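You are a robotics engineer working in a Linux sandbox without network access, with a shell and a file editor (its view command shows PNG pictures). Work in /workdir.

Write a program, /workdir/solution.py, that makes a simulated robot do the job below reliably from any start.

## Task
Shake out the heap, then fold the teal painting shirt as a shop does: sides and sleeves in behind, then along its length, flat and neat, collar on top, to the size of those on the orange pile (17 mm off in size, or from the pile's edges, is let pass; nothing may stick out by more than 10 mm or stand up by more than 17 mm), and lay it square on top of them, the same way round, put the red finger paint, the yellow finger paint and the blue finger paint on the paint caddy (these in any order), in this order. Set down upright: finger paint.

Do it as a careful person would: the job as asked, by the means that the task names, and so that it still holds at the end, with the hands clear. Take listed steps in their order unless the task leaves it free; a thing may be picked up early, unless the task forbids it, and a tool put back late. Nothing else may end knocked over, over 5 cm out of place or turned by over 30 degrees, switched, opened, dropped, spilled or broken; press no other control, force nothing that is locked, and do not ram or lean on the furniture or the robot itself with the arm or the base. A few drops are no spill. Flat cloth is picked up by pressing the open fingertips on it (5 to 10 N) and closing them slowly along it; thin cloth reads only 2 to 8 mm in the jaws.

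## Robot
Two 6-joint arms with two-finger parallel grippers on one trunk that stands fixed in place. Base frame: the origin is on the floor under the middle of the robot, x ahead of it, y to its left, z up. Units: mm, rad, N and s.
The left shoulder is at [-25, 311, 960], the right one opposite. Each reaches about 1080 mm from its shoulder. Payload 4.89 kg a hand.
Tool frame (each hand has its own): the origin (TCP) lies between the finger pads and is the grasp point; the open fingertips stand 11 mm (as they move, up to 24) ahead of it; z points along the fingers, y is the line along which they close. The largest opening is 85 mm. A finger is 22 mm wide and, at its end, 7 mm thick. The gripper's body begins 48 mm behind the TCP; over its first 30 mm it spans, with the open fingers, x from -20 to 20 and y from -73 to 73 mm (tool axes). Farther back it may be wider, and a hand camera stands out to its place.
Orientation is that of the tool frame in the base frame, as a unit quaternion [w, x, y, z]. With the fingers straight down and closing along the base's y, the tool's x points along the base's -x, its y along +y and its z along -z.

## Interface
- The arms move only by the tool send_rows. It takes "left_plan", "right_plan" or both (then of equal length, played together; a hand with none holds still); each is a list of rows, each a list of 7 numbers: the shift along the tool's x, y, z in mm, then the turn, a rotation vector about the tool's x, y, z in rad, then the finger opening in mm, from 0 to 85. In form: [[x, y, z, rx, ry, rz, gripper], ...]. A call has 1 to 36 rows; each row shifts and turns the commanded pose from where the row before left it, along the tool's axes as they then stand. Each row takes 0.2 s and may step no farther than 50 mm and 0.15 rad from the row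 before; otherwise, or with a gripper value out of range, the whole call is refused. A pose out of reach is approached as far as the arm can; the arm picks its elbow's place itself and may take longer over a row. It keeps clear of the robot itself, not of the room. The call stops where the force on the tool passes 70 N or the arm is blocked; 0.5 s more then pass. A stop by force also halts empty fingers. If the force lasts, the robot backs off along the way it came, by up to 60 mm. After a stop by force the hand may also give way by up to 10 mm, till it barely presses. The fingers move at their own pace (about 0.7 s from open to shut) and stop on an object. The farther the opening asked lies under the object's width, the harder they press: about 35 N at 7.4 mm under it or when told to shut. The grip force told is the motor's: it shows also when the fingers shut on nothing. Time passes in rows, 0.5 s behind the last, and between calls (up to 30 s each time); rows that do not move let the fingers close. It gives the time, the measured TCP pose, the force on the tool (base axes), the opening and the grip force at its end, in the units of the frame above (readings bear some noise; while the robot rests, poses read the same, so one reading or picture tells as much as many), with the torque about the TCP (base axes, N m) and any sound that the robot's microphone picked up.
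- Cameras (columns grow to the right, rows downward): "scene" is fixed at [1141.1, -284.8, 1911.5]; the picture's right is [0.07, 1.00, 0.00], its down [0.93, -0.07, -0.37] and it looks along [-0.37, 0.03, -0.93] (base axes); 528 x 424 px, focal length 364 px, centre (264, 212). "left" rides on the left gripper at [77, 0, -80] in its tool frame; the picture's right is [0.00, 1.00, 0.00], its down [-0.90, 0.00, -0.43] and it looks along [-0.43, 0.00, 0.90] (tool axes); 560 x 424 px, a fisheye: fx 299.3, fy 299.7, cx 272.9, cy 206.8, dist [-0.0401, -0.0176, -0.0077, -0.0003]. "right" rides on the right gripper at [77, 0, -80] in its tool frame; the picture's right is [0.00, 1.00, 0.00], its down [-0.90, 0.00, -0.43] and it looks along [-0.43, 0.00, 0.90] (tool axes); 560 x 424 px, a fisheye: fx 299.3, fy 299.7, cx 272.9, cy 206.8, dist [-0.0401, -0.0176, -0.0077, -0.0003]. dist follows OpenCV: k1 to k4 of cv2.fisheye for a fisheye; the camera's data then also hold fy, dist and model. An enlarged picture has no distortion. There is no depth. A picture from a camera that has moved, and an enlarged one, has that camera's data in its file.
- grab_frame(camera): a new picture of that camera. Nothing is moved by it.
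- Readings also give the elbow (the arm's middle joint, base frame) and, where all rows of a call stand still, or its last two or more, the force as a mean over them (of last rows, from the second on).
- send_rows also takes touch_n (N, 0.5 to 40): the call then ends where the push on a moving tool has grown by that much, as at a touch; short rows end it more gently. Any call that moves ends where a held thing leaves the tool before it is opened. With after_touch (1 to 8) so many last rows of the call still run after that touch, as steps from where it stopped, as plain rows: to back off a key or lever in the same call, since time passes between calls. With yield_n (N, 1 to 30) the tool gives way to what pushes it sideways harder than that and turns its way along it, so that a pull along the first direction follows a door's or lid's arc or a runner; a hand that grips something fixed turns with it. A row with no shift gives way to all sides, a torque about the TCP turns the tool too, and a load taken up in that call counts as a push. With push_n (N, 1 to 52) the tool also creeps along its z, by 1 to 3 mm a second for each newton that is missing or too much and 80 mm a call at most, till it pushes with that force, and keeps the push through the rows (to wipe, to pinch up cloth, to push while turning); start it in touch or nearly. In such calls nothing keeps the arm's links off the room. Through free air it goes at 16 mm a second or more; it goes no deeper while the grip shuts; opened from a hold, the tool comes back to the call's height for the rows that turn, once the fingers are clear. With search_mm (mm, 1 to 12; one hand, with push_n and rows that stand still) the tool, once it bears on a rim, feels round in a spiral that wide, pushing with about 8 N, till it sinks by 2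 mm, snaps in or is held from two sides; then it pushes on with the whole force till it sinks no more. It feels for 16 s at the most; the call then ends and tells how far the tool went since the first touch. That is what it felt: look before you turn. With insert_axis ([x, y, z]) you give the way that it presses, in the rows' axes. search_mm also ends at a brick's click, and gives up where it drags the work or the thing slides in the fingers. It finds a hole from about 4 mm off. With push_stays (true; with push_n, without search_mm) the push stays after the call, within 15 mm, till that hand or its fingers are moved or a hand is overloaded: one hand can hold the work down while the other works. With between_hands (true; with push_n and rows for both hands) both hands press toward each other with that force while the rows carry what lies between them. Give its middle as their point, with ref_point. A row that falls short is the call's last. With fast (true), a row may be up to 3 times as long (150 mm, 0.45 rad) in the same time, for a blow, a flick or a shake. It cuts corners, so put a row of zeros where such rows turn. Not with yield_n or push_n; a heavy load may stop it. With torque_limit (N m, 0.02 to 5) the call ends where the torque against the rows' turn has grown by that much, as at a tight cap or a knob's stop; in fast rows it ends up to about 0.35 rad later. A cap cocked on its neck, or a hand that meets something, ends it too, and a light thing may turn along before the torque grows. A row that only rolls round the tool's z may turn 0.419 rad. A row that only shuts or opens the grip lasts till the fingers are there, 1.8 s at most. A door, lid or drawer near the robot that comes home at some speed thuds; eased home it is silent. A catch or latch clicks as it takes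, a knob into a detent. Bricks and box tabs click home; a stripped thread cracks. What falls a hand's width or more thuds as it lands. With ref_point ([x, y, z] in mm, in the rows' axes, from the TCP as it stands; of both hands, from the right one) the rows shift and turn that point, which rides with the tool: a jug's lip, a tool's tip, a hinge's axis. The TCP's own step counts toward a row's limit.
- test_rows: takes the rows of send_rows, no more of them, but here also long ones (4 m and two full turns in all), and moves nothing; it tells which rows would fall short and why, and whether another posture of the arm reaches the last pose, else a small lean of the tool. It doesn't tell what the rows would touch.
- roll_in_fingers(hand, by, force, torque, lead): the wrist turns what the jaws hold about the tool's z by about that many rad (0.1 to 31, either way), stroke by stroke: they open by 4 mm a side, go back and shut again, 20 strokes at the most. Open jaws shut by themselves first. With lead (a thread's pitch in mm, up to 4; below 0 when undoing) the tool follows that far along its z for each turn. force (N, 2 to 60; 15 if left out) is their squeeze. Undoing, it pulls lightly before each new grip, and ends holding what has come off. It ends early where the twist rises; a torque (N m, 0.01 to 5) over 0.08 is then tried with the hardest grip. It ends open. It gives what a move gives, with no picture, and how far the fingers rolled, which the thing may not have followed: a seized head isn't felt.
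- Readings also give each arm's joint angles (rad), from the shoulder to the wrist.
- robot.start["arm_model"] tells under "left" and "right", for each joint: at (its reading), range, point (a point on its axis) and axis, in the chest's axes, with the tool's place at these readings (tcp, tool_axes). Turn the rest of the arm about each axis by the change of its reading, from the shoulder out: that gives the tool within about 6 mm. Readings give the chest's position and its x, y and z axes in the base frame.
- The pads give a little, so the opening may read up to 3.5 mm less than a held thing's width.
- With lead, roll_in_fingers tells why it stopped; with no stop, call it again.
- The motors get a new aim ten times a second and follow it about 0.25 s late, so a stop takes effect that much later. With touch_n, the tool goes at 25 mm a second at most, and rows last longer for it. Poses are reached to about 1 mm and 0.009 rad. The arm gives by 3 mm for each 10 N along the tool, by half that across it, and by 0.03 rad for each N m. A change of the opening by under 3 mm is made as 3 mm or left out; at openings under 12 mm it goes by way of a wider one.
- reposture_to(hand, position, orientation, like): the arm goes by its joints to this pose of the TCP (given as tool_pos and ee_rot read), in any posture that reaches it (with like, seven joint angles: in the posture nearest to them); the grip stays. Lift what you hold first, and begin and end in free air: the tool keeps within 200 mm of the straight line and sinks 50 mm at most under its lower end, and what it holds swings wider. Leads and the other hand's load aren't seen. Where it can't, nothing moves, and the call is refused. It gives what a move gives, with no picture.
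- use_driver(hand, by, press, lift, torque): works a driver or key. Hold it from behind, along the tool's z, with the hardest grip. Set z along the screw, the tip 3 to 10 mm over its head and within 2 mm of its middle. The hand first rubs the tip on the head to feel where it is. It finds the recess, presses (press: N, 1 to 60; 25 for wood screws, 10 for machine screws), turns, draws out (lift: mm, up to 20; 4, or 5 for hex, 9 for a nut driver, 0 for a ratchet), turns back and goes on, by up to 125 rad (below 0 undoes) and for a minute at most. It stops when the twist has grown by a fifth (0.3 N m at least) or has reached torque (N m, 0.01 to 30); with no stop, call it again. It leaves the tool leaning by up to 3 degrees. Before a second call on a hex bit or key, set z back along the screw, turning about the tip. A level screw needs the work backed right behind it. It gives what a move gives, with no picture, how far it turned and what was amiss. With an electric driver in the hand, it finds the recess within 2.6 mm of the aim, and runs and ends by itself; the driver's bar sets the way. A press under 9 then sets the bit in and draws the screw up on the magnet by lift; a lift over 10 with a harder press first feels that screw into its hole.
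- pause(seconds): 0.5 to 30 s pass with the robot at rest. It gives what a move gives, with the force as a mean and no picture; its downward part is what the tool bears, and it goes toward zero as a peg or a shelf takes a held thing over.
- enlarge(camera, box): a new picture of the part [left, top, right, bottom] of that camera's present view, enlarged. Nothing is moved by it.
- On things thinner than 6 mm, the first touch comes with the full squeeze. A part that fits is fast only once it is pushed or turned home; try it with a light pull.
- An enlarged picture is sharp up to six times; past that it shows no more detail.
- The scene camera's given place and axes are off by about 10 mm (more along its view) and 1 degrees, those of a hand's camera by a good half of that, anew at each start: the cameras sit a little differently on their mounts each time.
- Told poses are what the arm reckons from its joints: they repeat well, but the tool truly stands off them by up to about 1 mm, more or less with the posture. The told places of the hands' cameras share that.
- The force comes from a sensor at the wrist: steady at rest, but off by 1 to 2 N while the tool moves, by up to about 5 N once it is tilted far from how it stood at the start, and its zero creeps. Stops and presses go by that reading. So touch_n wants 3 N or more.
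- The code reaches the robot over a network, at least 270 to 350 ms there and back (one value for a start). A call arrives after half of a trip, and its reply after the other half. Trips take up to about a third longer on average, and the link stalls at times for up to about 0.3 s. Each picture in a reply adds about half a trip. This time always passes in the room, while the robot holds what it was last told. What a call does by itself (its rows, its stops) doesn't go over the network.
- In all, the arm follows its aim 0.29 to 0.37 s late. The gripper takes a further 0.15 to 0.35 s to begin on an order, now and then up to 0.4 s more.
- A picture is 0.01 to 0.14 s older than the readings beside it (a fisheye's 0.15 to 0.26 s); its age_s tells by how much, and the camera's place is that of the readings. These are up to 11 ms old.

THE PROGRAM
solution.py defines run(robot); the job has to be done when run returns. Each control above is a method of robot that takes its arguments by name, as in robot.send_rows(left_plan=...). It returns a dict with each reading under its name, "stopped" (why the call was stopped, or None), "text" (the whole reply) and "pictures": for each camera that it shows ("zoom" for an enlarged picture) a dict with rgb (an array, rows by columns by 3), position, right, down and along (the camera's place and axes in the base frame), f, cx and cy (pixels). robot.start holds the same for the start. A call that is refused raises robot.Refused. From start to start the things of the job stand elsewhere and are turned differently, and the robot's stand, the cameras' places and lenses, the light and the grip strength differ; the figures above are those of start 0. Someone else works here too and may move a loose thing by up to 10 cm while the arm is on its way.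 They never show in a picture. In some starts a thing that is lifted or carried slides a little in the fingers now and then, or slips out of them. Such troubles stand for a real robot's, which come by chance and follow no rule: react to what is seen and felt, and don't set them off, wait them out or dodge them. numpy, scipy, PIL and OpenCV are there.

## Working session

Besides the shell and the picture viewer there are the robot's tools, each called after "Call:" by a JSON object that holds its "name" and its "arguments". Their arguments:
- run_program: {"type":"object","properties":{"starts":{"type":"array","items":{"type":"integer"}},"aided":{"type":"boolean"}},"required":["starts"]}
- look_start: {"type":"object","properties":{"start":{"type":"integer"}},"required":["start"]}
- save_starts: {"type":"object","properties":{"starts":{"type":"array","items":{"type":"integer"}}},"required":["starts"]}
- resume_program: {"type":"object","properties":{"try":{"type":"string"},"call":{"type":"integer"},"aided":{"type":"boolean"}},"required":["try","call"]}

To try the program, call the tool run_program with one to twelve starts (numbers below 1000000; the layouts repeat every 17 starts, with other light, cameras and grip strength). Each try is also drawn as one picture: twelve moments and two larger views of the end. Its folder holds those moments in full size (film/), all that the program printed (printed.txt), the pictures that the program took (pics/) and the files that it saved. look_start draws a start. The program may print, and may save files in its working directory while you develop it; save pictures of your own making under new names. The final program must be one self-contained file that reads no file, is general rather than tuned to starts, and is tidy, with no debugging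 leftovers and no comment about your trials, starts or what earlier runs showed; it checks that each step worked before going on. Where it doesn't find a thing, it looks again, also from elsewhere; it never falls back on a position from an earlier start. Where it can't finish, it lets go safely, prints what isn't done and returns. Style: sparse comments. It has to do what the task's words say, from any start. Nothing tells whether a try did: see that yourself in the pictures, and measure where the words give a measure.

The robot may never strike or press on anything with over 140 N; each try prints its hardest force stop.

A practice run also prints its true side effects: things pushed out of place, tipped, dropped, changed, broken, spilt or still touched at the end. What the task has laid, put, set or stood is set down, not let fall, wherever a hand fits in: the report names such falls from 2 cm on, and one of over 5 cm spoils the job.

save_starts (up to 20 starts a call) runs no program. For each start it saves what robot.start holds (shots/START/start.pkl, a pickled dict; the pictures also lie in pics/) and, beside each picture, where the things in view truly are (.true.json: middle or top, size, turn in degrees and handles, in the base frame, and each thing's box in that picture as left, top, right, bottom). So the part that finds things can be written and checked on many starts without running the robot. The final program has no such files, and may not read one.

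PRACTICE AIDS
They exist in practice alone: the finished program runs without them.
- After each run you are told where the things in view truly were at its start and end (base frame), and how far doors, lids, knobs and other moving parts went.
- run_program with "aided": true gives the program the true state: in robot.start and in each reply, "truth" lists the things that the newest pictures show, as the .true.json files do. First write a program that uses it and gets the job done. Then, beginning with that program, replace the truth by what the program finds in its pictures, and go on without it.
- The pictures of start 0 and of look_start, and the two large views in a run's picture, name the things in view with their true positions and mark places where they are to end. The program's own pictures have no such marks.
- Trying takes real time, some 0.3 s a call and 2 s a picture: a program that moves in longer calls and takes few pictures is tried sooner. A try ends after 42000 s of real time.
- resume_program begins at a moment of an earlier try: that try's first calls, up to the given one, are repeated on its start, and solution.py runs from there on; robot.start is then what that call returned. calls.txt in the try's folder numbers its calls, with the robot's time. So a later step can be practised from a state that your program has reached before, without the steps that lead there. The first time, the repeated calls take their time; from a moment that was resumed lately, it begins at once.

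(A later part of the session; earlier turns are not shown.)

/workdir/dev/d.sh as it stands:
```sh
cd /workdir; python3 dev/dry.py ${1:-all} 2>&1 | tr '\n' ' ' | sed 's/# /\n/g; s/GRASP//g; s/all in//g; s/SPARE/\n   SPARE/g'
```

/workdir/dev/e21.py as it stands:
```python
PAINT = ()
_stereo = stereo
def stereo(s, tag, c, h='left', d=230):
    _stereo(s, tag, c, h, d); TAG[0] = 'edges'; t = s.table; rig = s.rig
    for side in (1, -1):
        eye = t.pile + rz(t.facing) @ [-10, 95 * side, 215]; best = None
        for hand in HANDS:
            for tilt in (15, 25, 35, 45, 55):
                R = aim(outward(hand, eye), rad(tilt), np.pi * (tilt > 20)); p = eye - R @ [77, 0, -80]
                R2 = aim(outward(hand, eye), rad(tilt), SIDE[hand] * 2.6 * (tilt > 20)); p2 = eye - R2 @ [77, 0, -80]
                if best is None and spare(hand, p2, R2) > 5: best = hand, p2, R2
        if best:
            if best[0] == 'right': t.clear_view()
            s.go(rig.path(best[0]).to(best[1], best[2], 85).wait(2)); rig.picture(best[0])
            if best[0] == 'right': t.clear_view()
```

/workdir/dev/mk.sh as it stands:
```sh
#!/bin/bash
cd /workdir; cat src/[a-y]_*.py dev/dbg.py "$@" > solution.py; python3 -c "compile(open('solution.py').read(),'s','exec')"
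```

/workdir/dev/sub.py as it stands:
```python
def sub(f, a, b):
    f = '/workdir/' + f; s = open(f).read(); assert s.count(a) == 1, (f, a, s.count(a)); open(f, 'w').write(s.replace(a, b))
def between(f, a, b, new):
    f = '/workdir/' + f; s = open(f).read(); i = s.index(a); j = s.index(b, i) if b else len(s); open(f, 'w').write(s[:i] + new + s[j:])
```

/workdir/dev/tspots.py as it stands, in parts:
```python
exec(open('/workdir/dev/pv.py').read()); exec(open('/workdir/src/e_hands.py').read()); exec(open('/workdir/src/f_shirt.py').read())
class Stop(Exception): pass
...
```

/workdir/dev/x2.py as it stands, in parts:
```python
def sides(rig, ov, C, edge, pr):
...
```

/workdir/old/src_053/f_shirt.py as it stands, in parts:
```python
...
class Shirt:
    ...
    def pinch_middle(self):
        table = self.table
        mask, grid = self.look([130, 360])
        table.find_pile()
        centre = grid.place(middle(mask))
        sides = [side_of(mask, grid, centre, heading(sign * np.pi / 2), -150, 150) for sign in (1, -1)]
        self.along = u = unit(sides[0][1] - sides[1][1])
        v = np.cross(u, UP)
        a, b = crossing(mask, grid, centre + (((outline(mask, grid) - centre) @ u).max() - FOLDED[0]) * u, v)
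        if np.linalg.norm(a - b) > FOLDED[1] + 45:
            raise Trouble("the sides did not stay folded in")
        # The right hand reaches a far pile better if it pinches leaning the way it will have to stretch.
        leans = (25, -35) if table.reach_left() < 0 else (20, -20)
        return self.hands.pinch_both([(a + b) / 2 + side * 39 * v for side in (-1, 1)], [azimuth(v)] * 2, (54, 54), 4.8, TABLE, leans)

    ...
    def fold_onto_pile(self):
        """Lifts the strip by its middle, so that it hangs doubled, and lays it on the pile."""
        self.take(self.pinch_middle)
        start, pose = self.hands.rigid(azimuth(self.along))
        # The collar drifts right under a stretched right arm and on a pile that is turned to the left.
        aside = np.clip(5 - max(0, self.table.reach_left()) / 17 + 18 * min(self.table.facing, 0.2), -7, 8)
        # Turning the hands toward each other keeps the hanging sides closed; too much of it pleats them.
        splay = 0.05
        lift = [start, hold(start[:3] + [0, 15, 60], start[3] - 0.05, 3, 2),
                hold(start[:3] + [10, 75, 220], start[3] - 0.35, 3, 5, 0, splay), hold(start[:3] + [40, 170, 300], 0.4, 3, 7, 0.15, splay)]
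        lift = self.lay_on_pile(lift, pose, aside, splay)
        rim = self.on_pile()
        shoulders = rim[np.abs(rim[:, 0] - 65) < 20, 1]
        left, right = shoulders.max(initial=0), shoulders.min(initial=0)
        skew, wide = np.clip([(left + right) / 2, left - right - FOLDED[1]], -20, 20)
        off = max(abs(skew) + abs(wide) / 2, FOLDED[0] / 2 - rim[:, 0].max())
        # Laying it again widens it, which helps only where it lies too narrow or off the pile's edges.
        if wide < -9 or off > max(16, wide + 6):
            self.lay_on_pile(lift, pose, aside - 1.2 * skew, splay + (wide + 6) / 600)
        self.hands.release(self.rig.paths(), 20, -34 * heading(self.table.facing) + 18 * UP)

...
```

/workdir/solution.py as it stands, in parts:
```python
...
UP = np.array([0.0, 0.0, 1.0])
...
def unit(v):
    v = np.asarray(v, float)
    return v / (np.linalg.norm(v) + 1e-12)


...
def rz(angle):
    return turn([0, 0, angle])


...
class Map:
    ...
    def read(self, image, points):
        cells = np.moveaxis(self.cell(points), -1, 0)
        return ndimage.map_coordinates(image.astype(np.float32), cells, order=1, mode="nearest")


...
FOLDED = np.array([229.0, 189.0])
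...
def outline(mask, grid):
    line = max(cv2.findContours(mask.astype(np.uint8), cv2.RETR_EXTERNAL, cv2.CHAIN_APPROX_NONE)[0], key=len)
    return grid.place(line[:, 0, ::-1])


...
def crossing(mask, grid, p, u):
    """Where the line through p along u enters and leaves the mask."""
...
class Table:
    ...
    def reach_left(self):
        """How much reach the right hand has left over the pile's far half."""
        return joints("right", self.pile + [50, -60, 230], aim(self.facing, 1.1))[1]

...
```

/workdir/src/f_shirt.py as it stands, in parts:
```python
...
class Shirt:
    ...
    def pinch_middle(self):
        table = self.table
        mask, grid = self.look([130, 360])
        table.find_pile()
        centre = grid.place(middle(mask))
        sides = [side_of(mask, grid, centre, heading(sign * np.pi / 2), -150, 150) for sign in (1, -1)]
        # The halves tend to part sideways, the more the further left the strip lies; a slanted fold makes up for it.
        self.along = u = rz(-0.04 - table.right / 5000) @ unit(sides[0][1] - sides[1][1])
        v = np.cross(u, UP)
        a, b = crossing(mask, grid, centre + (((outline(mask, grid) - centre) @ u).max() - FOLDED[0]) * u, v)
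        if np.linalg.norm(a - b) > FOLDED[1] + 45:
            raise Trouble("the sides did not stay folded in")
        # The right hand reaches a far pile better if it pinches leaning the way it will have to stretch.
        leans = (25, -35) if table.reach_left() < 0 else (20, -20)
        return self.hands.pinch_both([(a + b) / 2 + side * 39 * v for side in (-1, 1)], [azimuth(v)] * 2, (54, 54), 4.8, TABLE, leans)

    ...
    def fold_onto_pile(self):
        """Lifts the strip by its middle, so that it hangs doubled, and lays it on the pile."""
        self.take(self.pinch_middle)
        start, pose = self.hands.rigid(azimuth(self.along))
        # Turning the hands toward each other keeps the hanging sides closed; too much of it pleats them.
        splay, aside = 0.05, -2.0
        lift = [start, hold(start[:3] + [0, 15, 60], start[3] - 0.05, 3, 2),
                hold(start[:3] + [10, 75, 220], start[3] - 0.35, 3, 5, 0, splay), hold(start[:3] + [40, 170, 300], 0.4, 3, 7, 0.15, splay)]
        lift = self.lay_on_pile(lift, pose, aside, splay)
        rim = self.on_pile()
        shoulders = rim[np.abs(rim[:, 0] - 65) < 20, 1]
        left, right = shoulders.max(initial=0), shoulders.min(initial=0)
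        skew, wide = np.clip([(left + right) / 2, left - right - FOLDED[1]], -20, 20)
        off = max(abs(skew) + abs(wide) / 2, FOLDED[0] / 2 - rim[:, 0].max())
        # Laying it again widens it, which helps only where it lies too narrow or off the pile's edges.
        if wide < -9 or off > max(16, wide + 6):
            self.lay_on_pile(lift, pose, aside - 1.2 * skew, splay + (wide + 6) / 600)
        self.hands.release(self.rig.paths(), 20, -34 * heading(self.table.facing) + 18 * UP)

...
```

View /workdir/pics/st.png

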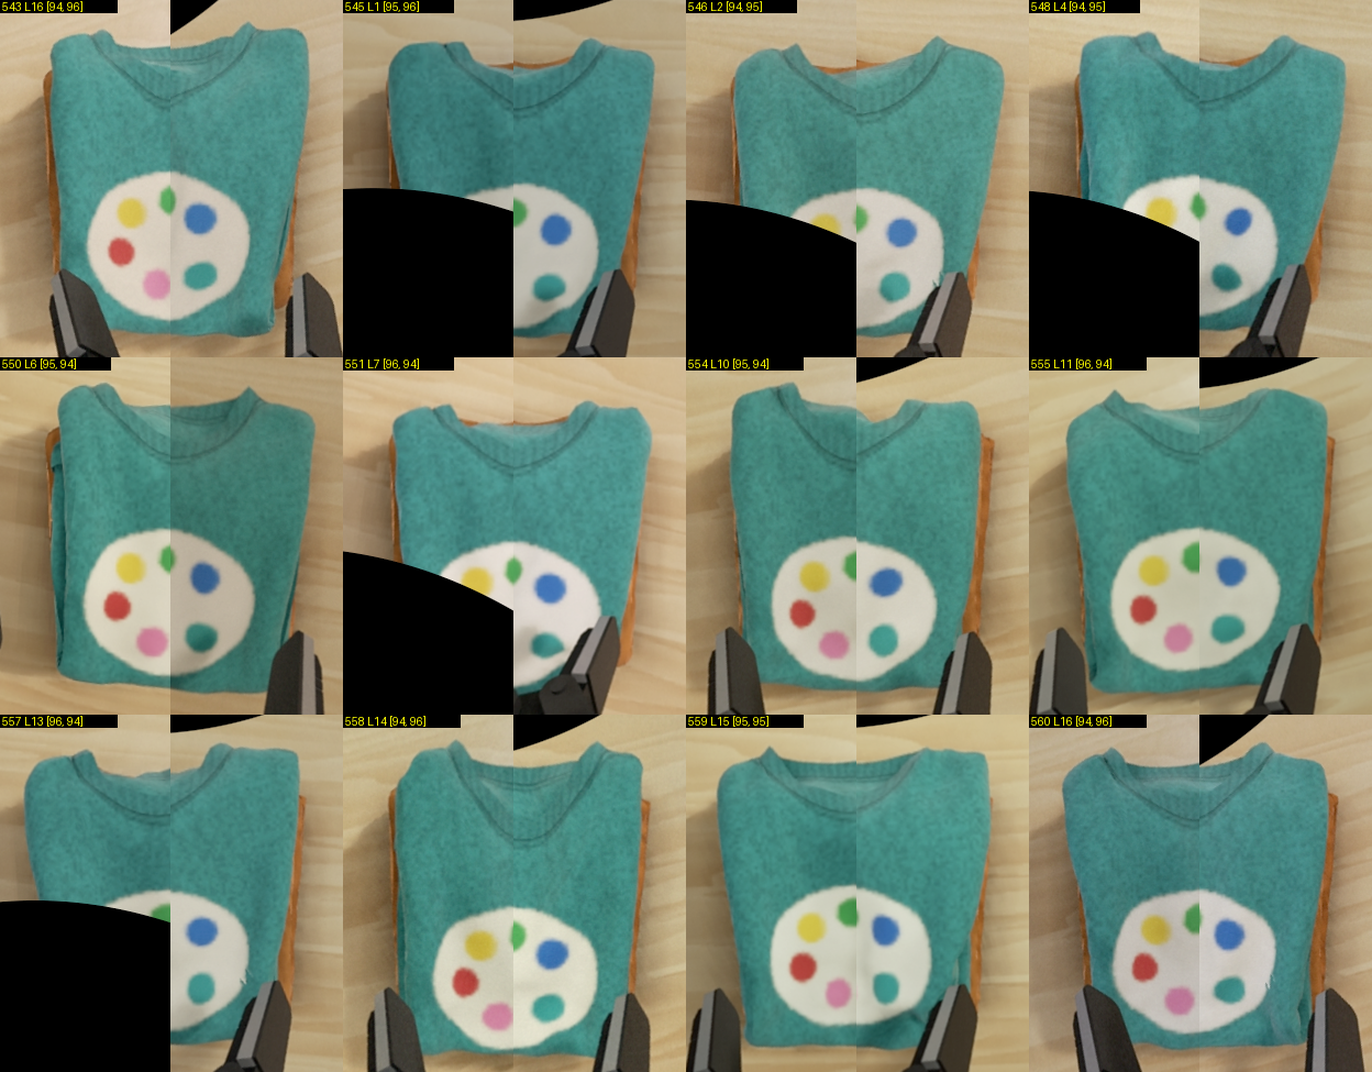

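```bash
cd /workdir && python3 dev/an.py 054 - 0.8 | cut -c1-170; python3 - <<'P'
exec(open('/workdir/dev/sub.py').read())
between('src/f_shirt.py', "        # The halves tend to part sideways", "        if np.linalg.norm(a - b) > FOLDED[1]", """        u = unit(sides[0][1] - sides[1][1])
        # The halves tend to part sideways, the more the further left the strip lies; a slanted fold makes up for it.
        self.along = rz(-0.052 - table.right / 8000) @ u
        v = np.cross(self.along, UP)
        a, b = crossing(mask, grid, centre + (((outline(mask, grid) - centre) @ u).max() - FOLDED[0] - 1) * u, v)
""")
sub('src/f_shirt.py', "        splay, aside = 0.05, -2.0\n", "        splay = 0.05\n")
sub('src/f_shirt.py', "        # Turning the hands toward each other", """        # The collar drifts right under a stretched right arm and on a pile that is turned to the left.
        aside = 1 + 12 * min(self.table.facing, 0.2) - max(0, self.table.reach_left()) / 32
        # Turning the hands toward each other""")
P
sed -n '/def pinch_middle/,/def lay_on_pile/p' src/f_shirt.py
dev/mk.sh dev/e15.py dev/e16.py dev/e20.py dev/e21.py; bash dev/d.sh | cut -c1-150 | grep -v "SPARE table"; bash dev/final.sh; cp solution.py old/final_055.py
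```

```text
543  | w [166,163,158] h0h1t2t3n [61,85,23,117,92] top 769 | x -113..118 231x188 79/-75 81/-89 86/-101 tips 83 n -6 top 819 med 810
545  | w [159,156,158] h0h1t2t3n [62,94,8,126,85] top 769 | x -116..105 221x197 75/-78 86/-87 94/-101 tips 85 n -7 top 822 med 811
546  | w [158,162,164] h0h1t2t3n [47,99,22,131,83] top 769 | x -118..105 223x202 75/-82 87/-94 90/-109 tips 58 n -6 top 822 med 812
548  | w [165,162,162] h0h1t2t3n [57,94,16,133,83] top 774 | x -112..108 220x190 83/-69 84/-91 86/-104 tips 77 n -12 top 821 med 812
550  | w [158,163,169] h0h1t2t3n [42,104,11,108,61] top 777 | x -116..114 230x190 80/-82 85/-93 83/-102 tips 83 n -1 top 819 med 810
551  | w [157,154,154] h0h1t2t3n [51,82,9,121,85] top 771 | x -117..102 219x190 78/-76 84/-86 90/-98 tips 94 n -3 top 820 med 812
554  | w [164,159,149] h0h1t2t3n [53,79,18,126,80] top 781 | x -114..109 223x184 81/-74 88/-83 94/-88 tips 84 n -2 top 827 med 814
555  | w [163,161,171] h0h1t2t3n [60,116,23,125,79] top 770 | x -115..116 231x188 80/-80 87/-87 95/-91 tips 90 n 8 top 820 med 808
557  | w [167,159,160] h0h1t2t3n [64,94,19,129,90] top 772 | x -110..114 224x197 83/-75 96/-83 106/-90 tips 67 n 12 top 820 med 809
558  | w [163,163,167] h0h1t2t3n [82,125,17,129,96] top 769 | x -119..111 230x182 80/-85 83/-88 90/-91 tips 92 n -10 top 818 med 811
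559  | w [168,166,160] h0h1t2t3n [60,111,38,137,85] top 774 | x -115..111 226x197 84/-81 95/-84 102/-95 tips 59 n 8 top 822 med 811
560  | w [168,161,154] h0h1t2t3n [70,83,27,136,82] top 773 | x -114..115 229x192 78/-77 85/-86 98/-92 tips 88 n 10 top 819 med 810
    def pinch_middle(self):
        table = self.table
        mask, grid = self.look([130, 360])
        table.find_pile()
        centre = grid.place(middle(mask))
        sides = [side_of(mask, grid, centre, heading(sign * np.pi / 2), -150, 150) for sign in (1, -1)]
        u = unit(sides[0][1] - sides[1][1])
        # The halves tend to part sideways, the more the further left the strip lies; a slanted fold makes up for it.
        self.along = rz(-0.052 - table.right / 8000) @ u
        v = np.cross(self.along, UP)
        a, b = crossing(mask, grid, centre + (((outline(mask, grid) - centre) @ u).max() - FOLDED[0] - 1) * u, v)
        if np.linalg.norm(a - b) > FOLDED[1] + 45:
            raise Trouble("the sides did not stay folded in")
        # The right hand reaches a far pile better if it pinches leaning the way it will have to stretch.
        leans = (25, -35) if table.reach_left() < 0 else (20, -20)
        return self.hands.pinch_both([(a + b) / 2 + side * 39 * v for side in (-1, 1)], [azimuth(v)] * 2, (54, 54), 4.8, TABLE, leans)

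    def lay_on_pile(self, lift, pose, aside, splay):

0 t 189   tilts [25, 30]   ahead 104 pitch 0.5  far 144   ahead 104 pitch 0.5 
1 t 191   tilts [25, 30]   ahead 60 pitch 1.1  far -24   ahead 48 pitch 1.1 
2 t 190   tilts [25, 30]   ahead 96 pitch 1.1  far 29   ahead 88 pitch 1.1 
3 t 188     
   SPARE gap fold_sides -12 3 / 21 [705, -344, 808] [925, -381, 809]  tilts [35, 20]   ahead 104 pitch 1.1  far 109   ahead 104 pitch 1.1 
4 t 191   tilts [25, 30]   ahead 84 pitch 1.1  far 22   ahead 76 pitch 1.1 
5 t 189   tilts [50, 20]   ahead 104 pitch 0.5  far 238   ahead 104 pitch 0.3 
6 t 198   tilts [35, 20]   ahead 104 pitch 0.5  far 155   ahead 104 pitch 0.5    
7 t 189   tilts [25, 30]   ahead 52 pitch 1.1  far 10   ahead 44 pitch 1.1 
8 t 190   tilts [25, 30]   ahead 104 pitch 0.5  far 96   ahead 104 pitch 0.5 
9 t 189   tilts [25, 30]   ahead 104 pitch 0.7  far 80   ahead 104 pitch 0.9 
10 t 187   tilts [25, 30]   ahead 104 pitch 0.7  far 23   ahead 104 pitch 0.9 
11 t 188   tilts [30, 25]   ahead 104 pitch 0.5  far 158   ahead 104 pitch 0.5 
12 t 190   tilts [25, 30]   ahead 104 pitch 0.3  far 167   ahead 104 pitch 0.3 
13 t 191   tilts [25, 30]   ahead 60 pitch 1.1  far -12   ahead 52 pitch 1.1 
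14 t 189   tilts [25, 30]   ahead 104 pitch 0.5  far 62   ahead 104 pitch 0.5 
15 t 187   tilts [25, 30]   ahead 104 pitch 1.1  far 14   ahead 96 pitch 1.1 
16 t 188   tilts [30, 25]   ahead 48 pitch 1.1  far -75   ahead 28 pitch 1.1 
uncalled run
139 1522
405c9de086c83f090d72d8ccfbd39472  solution.py
```

Call:
{"name": "run_program", "arguments": {"starts": [561,562,563,564,565,566,567,568,569,570,573,577]}}

```text
start 561: the program ran to its end; ended at 337 s after 132 calls; force stops 0; side effects: none; picture: runs/055_start561/film.png
truly, at the start (base frame, mm): teal painting shirt middle [737.0, 237.0, 772.0], its own corners (two of the hem, then the upper outer ends) [[652.0, 223.0, 742.0], [729.0, 241.0, 741.0], [783.0, 137.0, 741.0], [681.0, 311.0, 741.0]], the middle of its top edge [826.0, 207.0, 742.0], 21% lying open; finger paint middle [767.0, -667.0, 772.0], turned -73.0 degrees; paint caddy middle [957.0, -681.0, 761.0], turned 20.0 degrees; finger paint middle [787.0, -749.0, 772.0], turned -73.0 degrees; finger paint middle [666.0, -760.0, 769.0], turned -111.0 degrees; folded painting shirt middle [891.0, -37.0, 771.0], turned -90.0 degrees; folded painting shirt middle [902.0, -45.0, 750.0], turned -92.0 degrees
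truly, at the end (base frame, mm): teal painting shirt middle [886.0, -35.0, 797.0], its own corners (two of the hem, then the upper outer ends) [[971.0, 20.0, 810.0], [968.0, -89.0, 789.0], [946.0, -5.0, 807.0], [929.0, -73.0, 803.0]], the middle of its top edge [993.0, -10.0, 794.0], 27% lying open; finger paint middle [942.0, -716.0, 777.0], turned -69.0 degrees; paint caddy middle [957.0, -681.0, 761.0], turned 20.0 degrees; finger paint middle [974.0, -647.0, 777.0], turned -60.0 degrees; finger paint middle [999.0, -696.0, 777.0], turned -96.0 degrees; paint board middle [817.0, -695.0, 743.0], turned -73.0 degrees; folded painting shirt middle [891.0, -37.0, 771.0], turned -90.0 degrees
The folded shirt measures 225 x 187 mm and lies within 3 mm of the pile's edges.
All steps are done.

start 562: the program ran to its end; ended at 305 s after 115 calls; force stops 0; side effects: none; picture: runs/055_start562/film.png
truly, at the start (base frame, mm): teal painting shirt middle [866.0, 495.0, 772.0], its own corners (two of the hem, then the upper outer ends) [[781.0, 479.0, 742.0], [858.0, 499.0, 741.0], [914.0, 396.0, 741.0], [809.0, 568.0, 741.0]], the middle of its top edge [956.0, 467.0, 742.0], 20% lying open; finger paint middle [833.0, -443.0, 772.0], turned -97.0 degrees; paint caddy middle [1002.0, -512.0, 761.0], turned -17.0 degrees; finger paint middle [825.0, -535.0, 772.0], turned -80.0 degrees; finger paint middle [757.0, -474.0, 772.0], turned -97.0 degrees; paint board middle [868.0, -489.0, 743.0], turned -97.0 degrees
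truly, at the end (base frame, mm): teal painting shirt middle [919.0, 200.0, 797.0], its own corners (two of the hem, then the upper outer ends) [[997.0, 264.0, 805.0], [1000.0, 182.0, 799.0], [987.0, 241.0, 803.0], [961.0, 152.0, 810.0]], the middle of its top edge [1020.0, 208.0, 784.0], 26% lying open; finger paint middle [975.0, -533.0, 777.0], turned -98.0 degrees; paint caddy middle [1002.0, -512.0, 761.0], turned -17.0 degrees; finger paint middle [1036.0, -497.0, 777.0], turned -74.0 degrees; finger paint middle [1024.0, -548.0, 777.0], turned -100.0 degrees; paint board middle [868.0, -489.0, 743.0], turned -97.0 degrees; folded painting shirt middle [924.0, 199.0, 771.0], turned -89.0 degrees; folded painting shirt middle [935.0, 191.0, 750.0], turned -92.0 degrees
The folded shirt measures 225 x 182 mm and lies within 5 mm of the pile's edges.
All steps are done.

start 563: the program ran to its end; ended at 327 s after 122 calls; force stops 0; side effects: none; picture: runs/055_start563/film.png
truly, at the start (base frame, mm): teal painting shirt middle [747.0, 443.0, 772.0], its own corners (two of the hem, then the upper outer ends) [[660.0, 436.0, 742.0], [739.0, 448.0, 741.0], [785.0, 340.0, 741.0], [697.0, 522.0, 741.0]], the middle of its top edge [833.0, 407.0, 742.0], 21% lying open; finger paint middle [770.0, -502.0, 772.0], turned -99.0 degrees; paint caddy middle [947.0, -587.0, 761.0], turned -26.0 degrees; finger paint middle [768.0, -584.0, 772.0], turned 72.0 degrees; finger paint middle [692.0, -531.0, 772.0], turned -99.0 degrees; paint board middle [803.0, -550.0, 743.0], turned -99.0 degrees
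truly, at the end (base frame, mm): teal painting shirt middle [901.0, 172.0, 796.0], its own corners (two of the hem, then the upper outer ends) [[984.0, 218.0, 810.0], [990.0, 161.0, 798.0], [971.0, 201.0, 800.0], [953.0, 135.0, 800.0]], the middle of its top edge [1002.0, 188.0, 790.0], 26% lying open; finger paint middle [938.0, -551.0, 778.0], turned -96.0 degrees; paint caddy middle [949.0, -588.0, 761.0], turned -26.0 degrees; finger paint middle [968.0, -627.0, 775.0], turned 72.0 degrees; finger paint middle [989.0, -576.0, 774.0], turned -97.0 degrees; paint board middle [803.0, -550.0, 743.0], turned -99.0 degrees
The folded shirt measures 225 x 195 mm and lies within 7 mm of the pile's edges.
All steps are done.

start 564: the program ran to its end; ended at 332 s after 129 calls; force stops 0; side effects: paint tub red was dropped, not set down; finger paint was let fall 7 cm into its place; picture: runs/055_start564/film.png
truly, at the start (base frame, mm): teal painting shirt middle [861.0, 192.0, 772.0], its own corners (two of the hem, then the upper outer ends) [[777.0, 173.0, 742.0], [853.0, 195.0, 741.0], [914.0, 95.0, 741.0], [801.0, 263.0, 741.0]], the middle of its top edge [952.0, 168.0, 742.0], 20% lying open; finger paint middle [779.0, -731.0, 772.0], turned -67.0 degrees; paint caddy middle [933.0, -715.0, 761.0], turned 94.0 degrees; finger paint middle [807.0, -811.0, 772.0], turned -67.0 degrees; finger paint middle [726.0, -816.0, 772.0], turned 31.0 degrees
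truly, at the end (base frame, mm): teal painting shirt middle [896.0, -97.0, 796.0], its own corners (two of the hem, then the upper outer ends) [[953.0, -59.0, 802.0], [981.0, -118.0, 791.0], [958.0, -64.0, 809.0], [932.0, -149.0, 802.0]], the middle of its top edge [1006.0, -114.0, 787.0], 26% lying open; finger paint middle [960.0, -685.0, 777.0], turned -67.0 degrees; paint caddy middle [933.0, -715.0, 761.0], turned 94.0 degrees; finger paint middle [909.0, -744.0, 777.0], turned -62.0 degrees; finger paint middle [963.0, -742.0, 777.0], turned 20.0 degrees; paint board middle [833.0, -754.0, 743.0], turned -67.0 degrees; folded painting shirt middle [900.0, -96.0, 771.0], turned -98.0 degrees; folded painting shirt middle [910.0, -111.0, 750.0], turned -100.0 degrees
The folded shirt measures 234 x 182 mm and lies within 10 mm of the pile's edges.
All steps are done.

start 565: the program ran to its end; ended at 318 s after 127 calls; force stops 0; side effects: none; picture: runs/055_start565/film.png
truly, at the start (base frame, mm): teal painting shirt middle [735.0, 435.0, 772.0], its own corners (two of the hem, then the upper outer ends) [[650.0, 420.0, 742.0], [727.0, 438.0, 741.0], [783.0, 335.0, 741.0], [678.0, 509.0, 741.0]], the middle of its top edge [824.0, 406.0, 742.0], 21% lying open; finger paint middle [741.0, -501.0, 772.0], turned -84.0 degrees; paint caddy middle [944.0, -533.0, 760.0], turned 70.0 degrees; finger paint middle [744.0, -585.0, 772.0], turned -84.0 degrees; finger paint middle [673.0, -548.0, 772.0], turned -84.0 degrees; paint board middle [785.0, -539.0, 743.0], turned -84.0 degrees
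truly, at the end (base frame, mm): teal painting shirt middle [916.0, 184.0, 797.0], its own corners (two of the hem, then the upper outer ends) [[990.0, 235.0, 794.0], [993.0, 171.0, 789.0], [967.0, 243.0, 804.0], [982.0, 147.0, 807.0]], the middle of its top edge [1017.0, 208.0, 783.0], 27% lying open; finger paint middle [964.0, -562.0, 775.0], turned -95.0 degrees; paint caddy middle [944.0, -533.0, 760.0], turned 70.0 degrees; finger paint middle [912.0, -551.0, 779.0], turned -72.0 degrees; finger paint middle [982.0, -511.0, 774.0], turned -81.0 degrees; paint board middle [785.0, -539.0, 743.0], turned -84.0 degrees
The folded shirt measures 227 x 186 mm and lies within 9 mm of the pile's edges.
Stopped: the yellow paint could not be set down. Not done: put the paints on the caddy.

start 566: the program ran to its end; ended at 323 s after 123 calls; force stops 0; side effects: none; picture: runs/055_start566/film.png
truly, at the start (base frame, mm): teal painting shirt middle [789.0, 138.0, 772.0], its own corners (two of the hem, then the upper outer ends) [[702.0, 131.0, 742.0], [781.0, 143.0, 741.0], [828.0, 35.0, 741.0], [738.0, 217.0, 741.0]], the middle of its top edge [876.0, 103.0, 742.0], 21% lying open; finger paint middle [776.0, -796.0, 772.0], turned -80.0 degrees; paint caddy middle [929.0, -868.0, 761.0], turned -69.0 degrees; finger paint middle [773.0, -866.0, 772.0], turned -163.0 degrees; finger paint middle [595.0, -793.0, 759.0], turned 88.0 degrees; folded painting shirt middle [837.0, -130.0, 771.0], turned -61.0 degrees; folded painting shirt middle [849.0, -136.0, 750.0], turned -64.0 degrees
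truly, at the end (base frame, mm): teal painting shirt middle [835.0, -132.0, 796.0], its own corners (two of the hem, then the upper outer ends) [[883.0, -53.0, 795.0], [917.0, -114.0, 791.0], [886.0, -68.0, 798.0], [905.0, -134.0, 801.0]], the middle of its top edge [929.0, -72.0, 783.0], 28% lying open; finger paint middle [946.0, -831.0, 777.0], turned -75.0 degrees; paint caddy middle [929.0, -868.0, 761.0], turned -69.0 degrees; finger paint middle [919.0, -907.0, 777.0], turned 145.0 degrees; finger paint middle [965.0, -890.0, 777.0], turned -82.0 degrees; paint board middle [796.0, -838.0, 743.0], turned -97.0 degrees; folded painting shirt middle [836.0, -132.0, 771.0], turned -62.0 degrees; folded painting shirt middle [848.0, -137.0, 750.0], turned -64.0 degrees
The folded shirt measures 227 x 199 mm and lies within 5 mm of the pile's edges.
All steps are done.

start 567: the program ran to its end; ended at 312 s after 117 calls; force stops 0; side effects: none; picture: runs/055_start567/film.png
truly, at the start (base frame, mm): teal painting shirt middle [748.0, 143.0, 772.0], its own corners (two of the hem, then the upper outer ends) [[663.0, 130.0, 742.0], [740.0, 147.0, 741.0], [793.0, 42.0, 741.0], [694.0, 218.0, 741.0]], the middle of its top edge [837.0, 112.0, 742.0], 20% lying open; finger paint middle [736.0, -816.0, 772.0], turned -80.0 degrees; paint caddy middle [917.0, -851.0, 761.0], turned 50.0 degrees; finger paint middle [746.0, -899.0, 772.0], turned -80.0 degrees; finger paint middle [643.0, -857.0, 772.0], turned -31.0 degrees; folded painting shirt middle [897.0, -111.0, 771.0], turned -79.0 degrees
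truly, at the end (base frame, mm): teal painting shirt middle [891.0, -112.0, 795.0], its own corners (two of the hem, then the upper outer ends) [[950.0, -51.0, 803.0], [971.0, -119.0, 785.0], [939.0, -56.0, 800.0], [957.0, -154.0, 803.0]], the middle of its top edge [1006.0, -108.0, 783.0], 28% lying open; finger paint middle [921.0, -890.0, 777.0], turned -68.0 degrees; paint caddy middle [917.0, -851.0, 761.0], turned 50.0 degrees; finger paint middle [919.0, -812.0, 777.0], turned -63.0 degrees; finger paint middle [959.0, -845.0, 777.0], turned -16.0 degrees; paint board middle [783.0, -850.0, 743.0], turned -80.0 degrees; folded painting shirt middle [893.0, -111.0, 771.0], turned -79.0 degrees
The folded shirt measures 230 x 197 mm and lies within 16 mm of the pile's edges.
All steps are done.

start 568: the program ran to its end; ended at 322 s after 116 calls; force stops 0; side effects: none; picture: runs/055_start568/film.png
truly, at the start (base frame, mm): teal painting shirt middle [791.0, 491.0, 772.0], its own corners (two of the hem, then the upper outer ends) [[707.0, 469.0, 742.0], [783.0, 494.0, 741.0], [847.0, 396.0, 741.0], [728.0, 560.0, 741.0]], the middle of its top edge [883.0, 470.0, 742.0], 20% lying open; finger paint middle [820.0, -420.0, 772.0], turned 118.0 degrees; paint caddy middle [992.0, -460.0, 761.0], turned -66.0 degrees; finger paint middle [828.0, -525.0, 772.0], turned 102.0 degrees; finger paint middle [718.0, -490.0, 772.0], turned 100.0 degrees
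truly, at the end (base frame, mm): teal painting shirt middle [898.0, 206.0, 796.0], its own corners (two of the hem, then the upper outer ends) [[955.0, 239.0, 803.0], [984.0, 199.0, 786.0], [950.0, 266.0, 801.0], [967.0, 182.0, 802.0]], the middle of its top edge [995.0, 238.0, 783.0], 27% lying open; finger paint middle [1007.0, -427.0, 777.0], turned 120.0 degrees; paint caddy middle [993.0, -461.0, 761.0], turned -65.0 degrees; finger paint middle [979.0, -504.0, 777.0], turned 100.0 degrees; finger paint middle [1026.0, -477.0, 777.0], turned 104.0 degrees; paint board middle [861.0, -464.0, 743.0], turned -75.0 degrees; folded painting shirt middle [901.0, 203.0, 771.0], turned -76.0 degrees; folded painting shirt middle [915.0, 205.0, 750.0], turned -79.0 degrees
The folded shirt measures 235 x 190 mm and lies within 6 mm of the pile's edges.
All steps are done.

start 569: the program ran to its end; ended at 304 s after 114 calls; force stops 0; side effects: none; picture: runs/055_start569/film.png
truly, at the start (base frame, mm): teal painting shirt middle [802.0, 238.0, 772.0], its own corners (two of the hem, then the upper outer ends) [[716.0, 232.0, 742.0], [794.0, 243.0, 741.0], [839.0, 135.0, 741.0], [753.0, 318.0, 741.0]], the middle of its top edge [888.0, 201.0, 742.0], 21% lying open; finger paint middle [736.0, -733.0, 772.0], turned -7.0 degrees; paint caddy middle [873.0, -754.0, 761.0], turned -126.0 degrees; finger paint middle [725.0, -792.0, 772.0], turned -92.0 degrees; finger paint middle [649.0, -728.0, 772.0], turned 156.0 degrees
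truly, at the end (base frame, mm): teal painting shirt middle [870.0, -9.0, 796.0], its own corners (two of the hem, then the upper outer ends) [[963.0, 25.0, 802.0], [941.0, -49.0, 792.0], [945.0, 21.0, 803.0], [910.0, -53.0, 806.0]], the middle of its top edge [975.0, -15.0, 783.0], 26% lying open; finger paint middle [870.0, -713.0, 777.0], turned -5.0 degrees; paint caddy middle [873.0, -754.0, 761.0], turned -126.0 degrees; finger paint middle [915.0, -746.0, 777.0], turned -111.0 degrees; finger paint middle [882.0, -788.0, 777.0], turned 160.0 degrees; paint board middle [771.0, -752.0, 743.0], turned -92.0 degrees; folded painting shirt middle [872.0, -14.0, 771.0], turned -101.0 degrees; folded painting shirt middle [880.0, -27.0, 750.0], turned -104.0 degrees
The folded shirt measures 231 x 189 mm and lies within 9 mm of the pile's edges.
All steps are done.

start 570: the program ran to its end; ended at 296 s after 114 calls; force stops 0; side effects: none; picture: runs/055_start570/film.png
truly, at the start (base frame, mm): teal painting shirt middle [815.0, 247.0, 772.0], its own corners (two of the hem, then the upper outer ends) [[731.0, 228.0, 742.0], [807.0, 250.0, 741.0], [868.0, 149.0, 741.0], [755.0, 318.0, 741.0]], the middle of its top edge [906.0, 222.0, 742.0], 20% lying open; finger paint middle [768.0, -658.0, 772.0], turned -9.0 degrees; paint caddy middle [871.0, -707.0, 761.0], turned -87.0 degrees; finger paint middle [748.0, -755.0, 772.0], turned -87.0 degrees; finger paint middle [679.0, -714.0, 772.0], turned -87.0 degrees; paint board middle [791.0, -711.0, 743.0], turned -87.0 degrees
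truly, at the end (base frame, mm): teal painting shirt middle [913.0, -17.0, 798.0], its own corners (two of the hem, then the upper outer ends) [[1010.0, 17.0, 807.0], [988.0, -41.0, 796.0], [964.0, -12.0, 807.0], [935.0, -80.0, 802.0]], the middle of its top edge [1010.0, -37.0, 784.0], 25% lying open; finger paint middle [845.0, -739.0, 777.0], turned 4.0 degrees; paint caddy middle [871.0, -707.0, 761.0], turned -87.0 degrees; finger paint middle [898.0, -678.0, 777.0], turned -92.0 degrees; finger paint middle [899.0, -737.0, 777.0], turned -74.0 degrees; paint board middle [791.0, -711.0, 743.0], turned -87.0 degrees
The folded shirt measures 229 x 189 mm and lies within 6 mm of the pile's edges.
All steps are done.

start 573: the program ran to its end; ended at 300 s after 115 calls; force stops 0; side effects: none; picture: runs/055_start573/film.png
truly, at the start (base frame, mm): teal painting shirt middle [799.0, 245.0, 772.0], its own corners (two of the hem, then the upper outer ends) [[714.0, 229.0, 742.0], [791.0, 249.0, 741.0], [847.0, 146.0, 741.0], [742.0, 318.0, 741.0]], the middle of its top edge [889.0, 217.0, 742.0], 21% lying open; finger paint middle [727.0, -703.0, 772.0], turned -71.0 degrees; paint caddy middle [907.0, -658.0, 761.0], turned -124.0 degrees; finger paint middle [742.0, -774.0, 772.0], turned 54.0 degrees; finger paint middle [672.0, -764.0, 772.0], turned -71.0 degrees
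truly, at the end (base frame, mm): teal painting shirt middle [857.0, -42.0, 797.0], its own corners (two of the hem, then the upper outer ends) [[908.0, -4.0, 802.0], [936.0, -85.0, 798.0], [902.0, 3.0, 806.0], [918.0, -83.0, 810.0]], the middle of its top edge [965.0, -27.0, 783.0], 27% lying open; finger paint middle [920.0, -696.0, 777.0], turned -65.0 degrees; paint caddy middle [908.0, -658.0, 761.0], turned -124.0 degrees; finger paint middle [905.0, -618.0, 777.0], turned 69.0 degrees; finger paint middle [950.0, -648.0, 774.0], turned -55.0 degrees; paint board middle [778.0, -729.0, 743.0], turned -71.0 degrees; folded painting shirt middle [863.0, -44.0, 771.0], turned -86.0 degrees; folded painting shirt middle [877.0, -49.0, 750.0], turned -88.0 degrees
The folded shirt measures 232 x 190 mm and lies within 5 mm of the pile's edges.
All steps are done.

start 577: the program ran to its end; ended at 297 s after 115 calls; force stops 0; side effects: none; picture: runs/055_start577/film.png
truly, at the start (base frame, mm): teal painting shirt middle [788.0, 496.0, 772.0], its own corners (two of the hem, then the upper outer ends) [[703.0, 483.0, 742.0], [780.0, 500.0, 741.0], [833.0, 395.0, 741.0], [733.0, 571.0, 741.0]], the middle of its top edge [877.0, 465.0, 742.0], 20% lying open; finger paint middle [869.0, -434.0, 772.0], turned -81.0 degrees; paint caddy middle [958.0, -512.0, 761.0], turned -107.0 degrees; finger paint middle [826.0, -516.0, 772.0], turned -107.0 degrees; finger paint middle [751.0, -435.0, 772.0], turned -127.0 degrees
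truly, at the end (base frame, mm): teal painting shirt middle [942.0, 222.0, 797.0], its own corners (two of the hem, then the upper outer ends) [[1028.0, 255.0, 802.0], [996.0, 162.0, 803.0], [1021.0, 221.0, 785.0], [991.0, 169.0, 810.0]], the middle of its top edge [1046.0, 202.0, 783.0], 27% lying open; finger paint middle [925.0, -533.0, 777.0], turned -84.0 degrees; paint caddy middle [958.0, -512.0, 761.0], turned -107.0 degrees; finger paint middle [994.0, -492.0, 777.0], turned -106.0 degrees; finger paint middle [976.0, -548.0, 777.0], turned -132.0 degrees; paint board middle [881.0, -489.0, 743.0], turned -107.0 degrees; folded painting shirt middle [946.0, 218.0, 771.0], turned -106.0 degrees
The folded shirt measures 228 x 201 mm and lies within 7 mm of the pile's edges.
All steps are done.
```

```bash
cd /workdir; cp -r src old/src_055; tail -42 runs/055_start564/calls.txt | cut -c1-200; ls runs/055_start564/pics | grep png | tail -22 | tr '\n' ' '; echo; tail -36 runs/055_start565/calls.txt | cut -c1-200; ls runs/055_start565/pics | grep png | tail -26 | tr '\n' ' '
```

```text
88 243.9 s enlarge
89 249.8 s send_rows
90 250.1 s grab_frame
91 253.1 s send_rows
92 255.8 s send_rows
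93 257.8 s send_rows
94 259.6 s send_rows
95 262.1 s send_rows
96 262.5 s grab_frame
97 262.9 s enlarge
98 267.0 s send_rows
99 267.4 s enlarge
100 273.4 s send_rows
101 273.7 s grab_frame
102 276.3 s send_rows
103 279.1 s send_rows
104 280.9 s send_rows
105 282.7 s send_rows
106 284.5 s send_rows
107 284.8 s grab_frame
108 285.3 s enlarge
109 288.0 s send_rows
110 292.0 s send_rows
111 293.6 s send_rows
112 295.6 s send_rows
113 298.5 s send_rows
114 298.8 s enlarge
115 305.4 s send_rows
116 305.8 s grab_frame
117 308.5 s send_rows
118 311.3 s send_rows
119 313.1 s send_rows
120 314.9 s send_rows
121 317.3 s send_rows
122 317.6 s grab_frame
123 318.1 s enlarge
124 320.8 s send_rows
125 324.7 s send_rows
126 326.3 s send_rows
127 328.3 s send_rows
128 331.5 s send_rows
129 331.8 s enlarge
061_zoom.png 080_zoom.png 081_zoom.png 092_zoom.png 094_zoom.png 097_zoom.png 099_right.png 106_right.png 107_zoom.png 115_zoom.png 117_right.png 124_right.png 125_zoom.png 127_zoom.png 130_right.png 136_right.png 137_zoom.png 144_zoom.png 147_right.png 153_right.png 154_zoom.png 161_zoom.png 
92 250.1 s send_rows
93 250.3 s grab_frame
94 251.0 s enlarge
95 254.0 s send_rows
96 258.0 s send_rows
97 259.6 s send_rows
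98 261.6 s send_rows
99 265.6 s send_rows
100 265.9 s enlarge
101 272.1 s send_rows
102 272.4 s grab_frame
103 275.3 s send_rows
104 278.1 s send_rows
105 279.6 s send_rows
106 281.4 s send_rows
107 284.3 s send_rows
108 284.6 s grab_frame
109 285.1 s enlarge
110 288.2 s send_rows
111 288.5 s grab_frame
112 289.0 s enlarge
113 292.2 s send_rows
114 292.5 s grab_frame
115 293.0 s enlarge
116 296.1 s send_rows
117 296.4 s grab_frame
118 296.9 s enlarge
119 299.9 s send_rows
120 300.3 s grab_frame
121 300.8 s enlarge
122 304.0 s send_rows
123 304.3 s grab_frame
124 304.7 s enlarge
125 309.6 s send_rows
126 314.3 s send_rows
127 317.7 s send_rows
076_zoom.png 077_zoom.png 088_zoom.png 090_zoom.png 093_zoom.png 095_right.png 102_right.png 104_zoom.png 111_zoom.png 113_right.png 120_right.png 121_zoom.png 128_zoom.png 131_right.png 137_right.png 138_zoom.png 141_right.png 142_zoom.png 144_right.png 145_zoom.png 147_right.png 148_zoom.png 150_right.png 151_zoom.png 154_right.png 155_zoom.png 
```

```bash
cd /workdir && cat src/d_pots.py
```

```text
POT_RADIUS, POT_HEIGHT, POT_GRIP, CARRY = 21.0, 52.0, 37.0, TABLE + 144
PAINT_HUES = {"red": (358, 18), "yellow": (52, 11.5), "blue": (222, 20)}
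CADDY, CADDY_FLOOR, CADDY_RIM = np.array([130.0, 125.0]), TABLE + 11, TABLE + 36


def pot_skin():
    """Points on the painted parts of a pot, about its middle, and their normals times their areas."""
    skin = []
    for e in map(heading, rad(np.arange(0, 360, 10))):
        skin += [(20.5 * e + z * UP, 3 * 3.6 * e) for z in (-24.5, -21.5, -18.5, 9.5, 12.5, 15.5, 18.5, 21.5, 24.5)]
        skin += [(r * e + 26 * end * UP, 3 * 0.175 * r * end * UP) for r in np.arange(1.5, 21, 3) for end in (1, -1)]
    return np.array(skin).swapaxes(0, 1)


POT_SKIN = pot_skin()


def upright_to(axis):
    """The least turn that takes the vertical to an axis."""
    return turn(np.arccos(np.clip(axis[2], -1, 1)) * heading(azimuth(axis) + np.pi / 2))


def paint(picture, colour):
    """How much each pixel looks like the paint."""
    h, s, v = hsv(cv2.GaussianBlur(picture.rgb, (0, 0), 0.8))
    hue, width = PAINT_HUES[colour]
    # Glare pales a blue lid the most.
    palest = 0.2 - 0.16 * (v > 0.4) * (colour == "blue")
    return (np.clip((width - hue_gap(h, hue)) / 3 + 0.5, 0, 1) * np.clip((s - palest) / 0.15, 0, 1) * (v > 0.1)).astype(np.float32)


def inside(caddy, p, margin=0.0):
    return bool((np.abs((p - caddy[0]) @ rz(caddy[1]))[:2] < CADDY / 2 - margin).all())


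def agreement(picture, painted, centres, axis):
    """How well the paint in a picture agrees with a pot at each of the centres."""
    points, normals = POT_SKIN @ upright_to(axis).T
    facing = np.maximum(0, normals @ unit(picture.pose()[0] - centres.mean(0)))
    # Paint in the shade often doesn't show, so missing it costs little there.
    lit = np.clip(normals[:, 2] / np.linalg.norm(normals, axis=1), 0.15, 1)
    seen = picture.sample(centres[:, None] + points, painted)
    return (seen - lit * (1 - seen)) @ facing / (np.pi * POT_RADIUS ** 2)


def find_pot(picture, colour, grid, caddy, standing=0.2):
    """The middle and the axis, toward the lid, of a pot within the grid, or None; standing favours an upright one."""
    painted = paint(picture, colour)

    def resting(p, axis):
        return at(p, floor + POT_HEIGHT / 2 * abs(axis[2]) + POT_RADIUS * np.hypot(*axis[:2]))

    def refined(p, axis):
        def placed(x):
            leaning = unit(axis + upright_to(axis) @ [x[2], x[3], 0] / 40)
            leaning = leaning if axis[2] else unit(at(leaning, 0))
            return resting(p[:2] + x[:2], leaning), leaning

        def misfit(x):
            centre, leaning = placed(x)
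            return 0.002 * np.hypot(x[2], x[3]) * abs(axis[2]) - agreement(picture, painted, centre[None], leaning)[0]

        fit = minimize(misfit, np.zeros(4), method="Nelder-Mead", options=dict(initial_simplex=4 * np.eye(5, 4), xatol=0.2, fatol=0.002))
        return -fit.fun, *placed(fit.x)

    cover = picture.sample(grid.points, painted)
    cover = ndimage.uniform_filter(cover, int(40 / grid.step)) - ndimage.uniform_filter(cover, int(90 / grid.step))
    seen = grid.place(np.unravel_index(np.argmax(cover), cover.shape))
    ring = at(seen, TABLE) + [[36 * heading(az) for az in rad(np.arange(0, 360, 10))]]
    floor = CADDY_FLOOR if inside(caddy, seen) else TABLE + 6 * (is_pale(picture.sample(ring)).mean() > 0.4)
    trials = []
    for axis in [UP] + [heading(az) for az in rad(np.arange(0, 360, 20))]:
        centres = Map(seen, 40, resting(seen, axis)[2], 4.0).points.reshape(-1, 3)
        scores = agreement(picture, painted, centres, axis)
        trials.append((scores.max() + axis[2], centres[scores.argmax()], axis))
    score, centre, axis = max((refined(p, axis) for _, p, axis in sorted(trials, key=lambda t: -t[0])[:3]),
                              key=lambda fit: fit[0] + standing * fit[2][2])
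    return (centre, axis) if score > 0.4 and np.linalg.norm(centre - seen) < 90 else None


def lid_height(picture, colour, near):
    """The height of the level lid of a pot that is held at or under a place."""
    ring = np.array([heading(az) for az in rad(np.arange(0, 360, 10))])
    places = np.concatenate([Map(near, 12, z, 2.0).points.reshape(-1, 3) for z in near[2] + np.arange(-30, 7, 2)])[:, None]
    painted = paint(picture, colour)
    # The pot's side shows beyond the lid's near edge.
    side = 18 * UP * (ring @ (picture.pose()[0] - near) > POT_RADIUS)[:, None]
    within = picture.sample(places + (POT_RADIUS - 2) * ring, painted) + picture.sample(places + (POT_RADIUS - 2) * ring - side, painted)
    beyond = picture.sample(places + (POT_RADIUS + 2) * ring - side, painted)
    return places[np.argmax((within - 2 * beyond).sum(1)), 0, 2]


def rim_scores(picture, places, az, step):
    """How well a caddy fits at each place: its rim is light, and a dark wall shows on the camera's side of it."""
    tone = np.log(picture.sample(places).astype(np.float32)[..., :2].sum(-1) + 30)
    view = (picture.pose()[0] - places) @ rz(az)
    score = 0.0
    for axis in (0, 1):
        ridge = -ndimage.gaussian_filter1d(tone, 2.2 / step, axis, order=2) / step ** 2
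        wall = np.clip(view[..., axis] / view[..., 2] / 0.2, -1, 1)
        drop = tone - np.where(wall > 0, np.roll(tone, -round(5 / step), axis), np.roll(tone, round(5 / step), axis))
        line = np.tanh(ridge / 0.025) + np.abs(wall) * np.tanh(drop / 0.4)
        line = np.sqrt(np.maximum(0.01, ndimage.uniform_filter1d(line, int(106 / step), 1 - axis)))
        score += sum(np.roll(line, round(side * (CADDY[axis] / 2 - 2.5) / step), axis) for side in (1, -1)) / 4
    return score


def find_caddy(pictures, near, half):
    """The middle and heading of the caddy, or None."""
    headings = rad(np.arange(0, 180, 3))
    for step, reach in ((1.5, half), (1.0, 6)):
        grid, rim, fits = Map([0, 0], reach + 75, 0.0, step), int(72 / step), []
        for az in headings:
            places = at(near, CADDY_RIM) + grid.points @ rz(az).T
            score = np.mean([rim_scores(picture, places, az, step) for picture in pictures], axis=0)[rim:-rim, rim:-rim]
            fits.append((score.max(), places[rim:-rim, rim:-rim].reshape(-1, 3)[score.argmax()], az))
        score, near, az = max(fits, key=lambda fit: fit[0])
        headings = az + rad(np.arange(-3, 4))
    return (near, az) if score > 0.8 else None
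```

```bash
cd /workdir && python3 - <<'P'
from PIL import Image, ImageDraw
def M(items, cols, out, sc):
    ims = []
    for r, n in items:
        im = Image.open(f'runs/{r}/pics/{n}.png').convert('RGB'); im.thumbnail((560, 424)); ImageDraw.Draw(im).text((3, 3), r[9:] + ' ' + n, fill='yellow'); ims.append(im)
    W = Image.new('RGB', (560 * cols, 424 * -(-len(ims) // cols)))
    for k, im in enumerate(ims): W.paste(im, (k % cols * 560, k // cols * 424))
    W.resize((int(W.width * sc), int(W.height * sc)), Image.LANCZOS).save(out)
M([('055_start564', n) for n in '115_zoom 117_right 124_right 125_zoom 127_zoom 130_right 136_right 144_zoom'.split()] + [('055_start565', n) for n in '137_right 141_right 144_right 147_right'.split()], 4, 'pics/a.png', 0.72)
P
```

```text
(no output)
```

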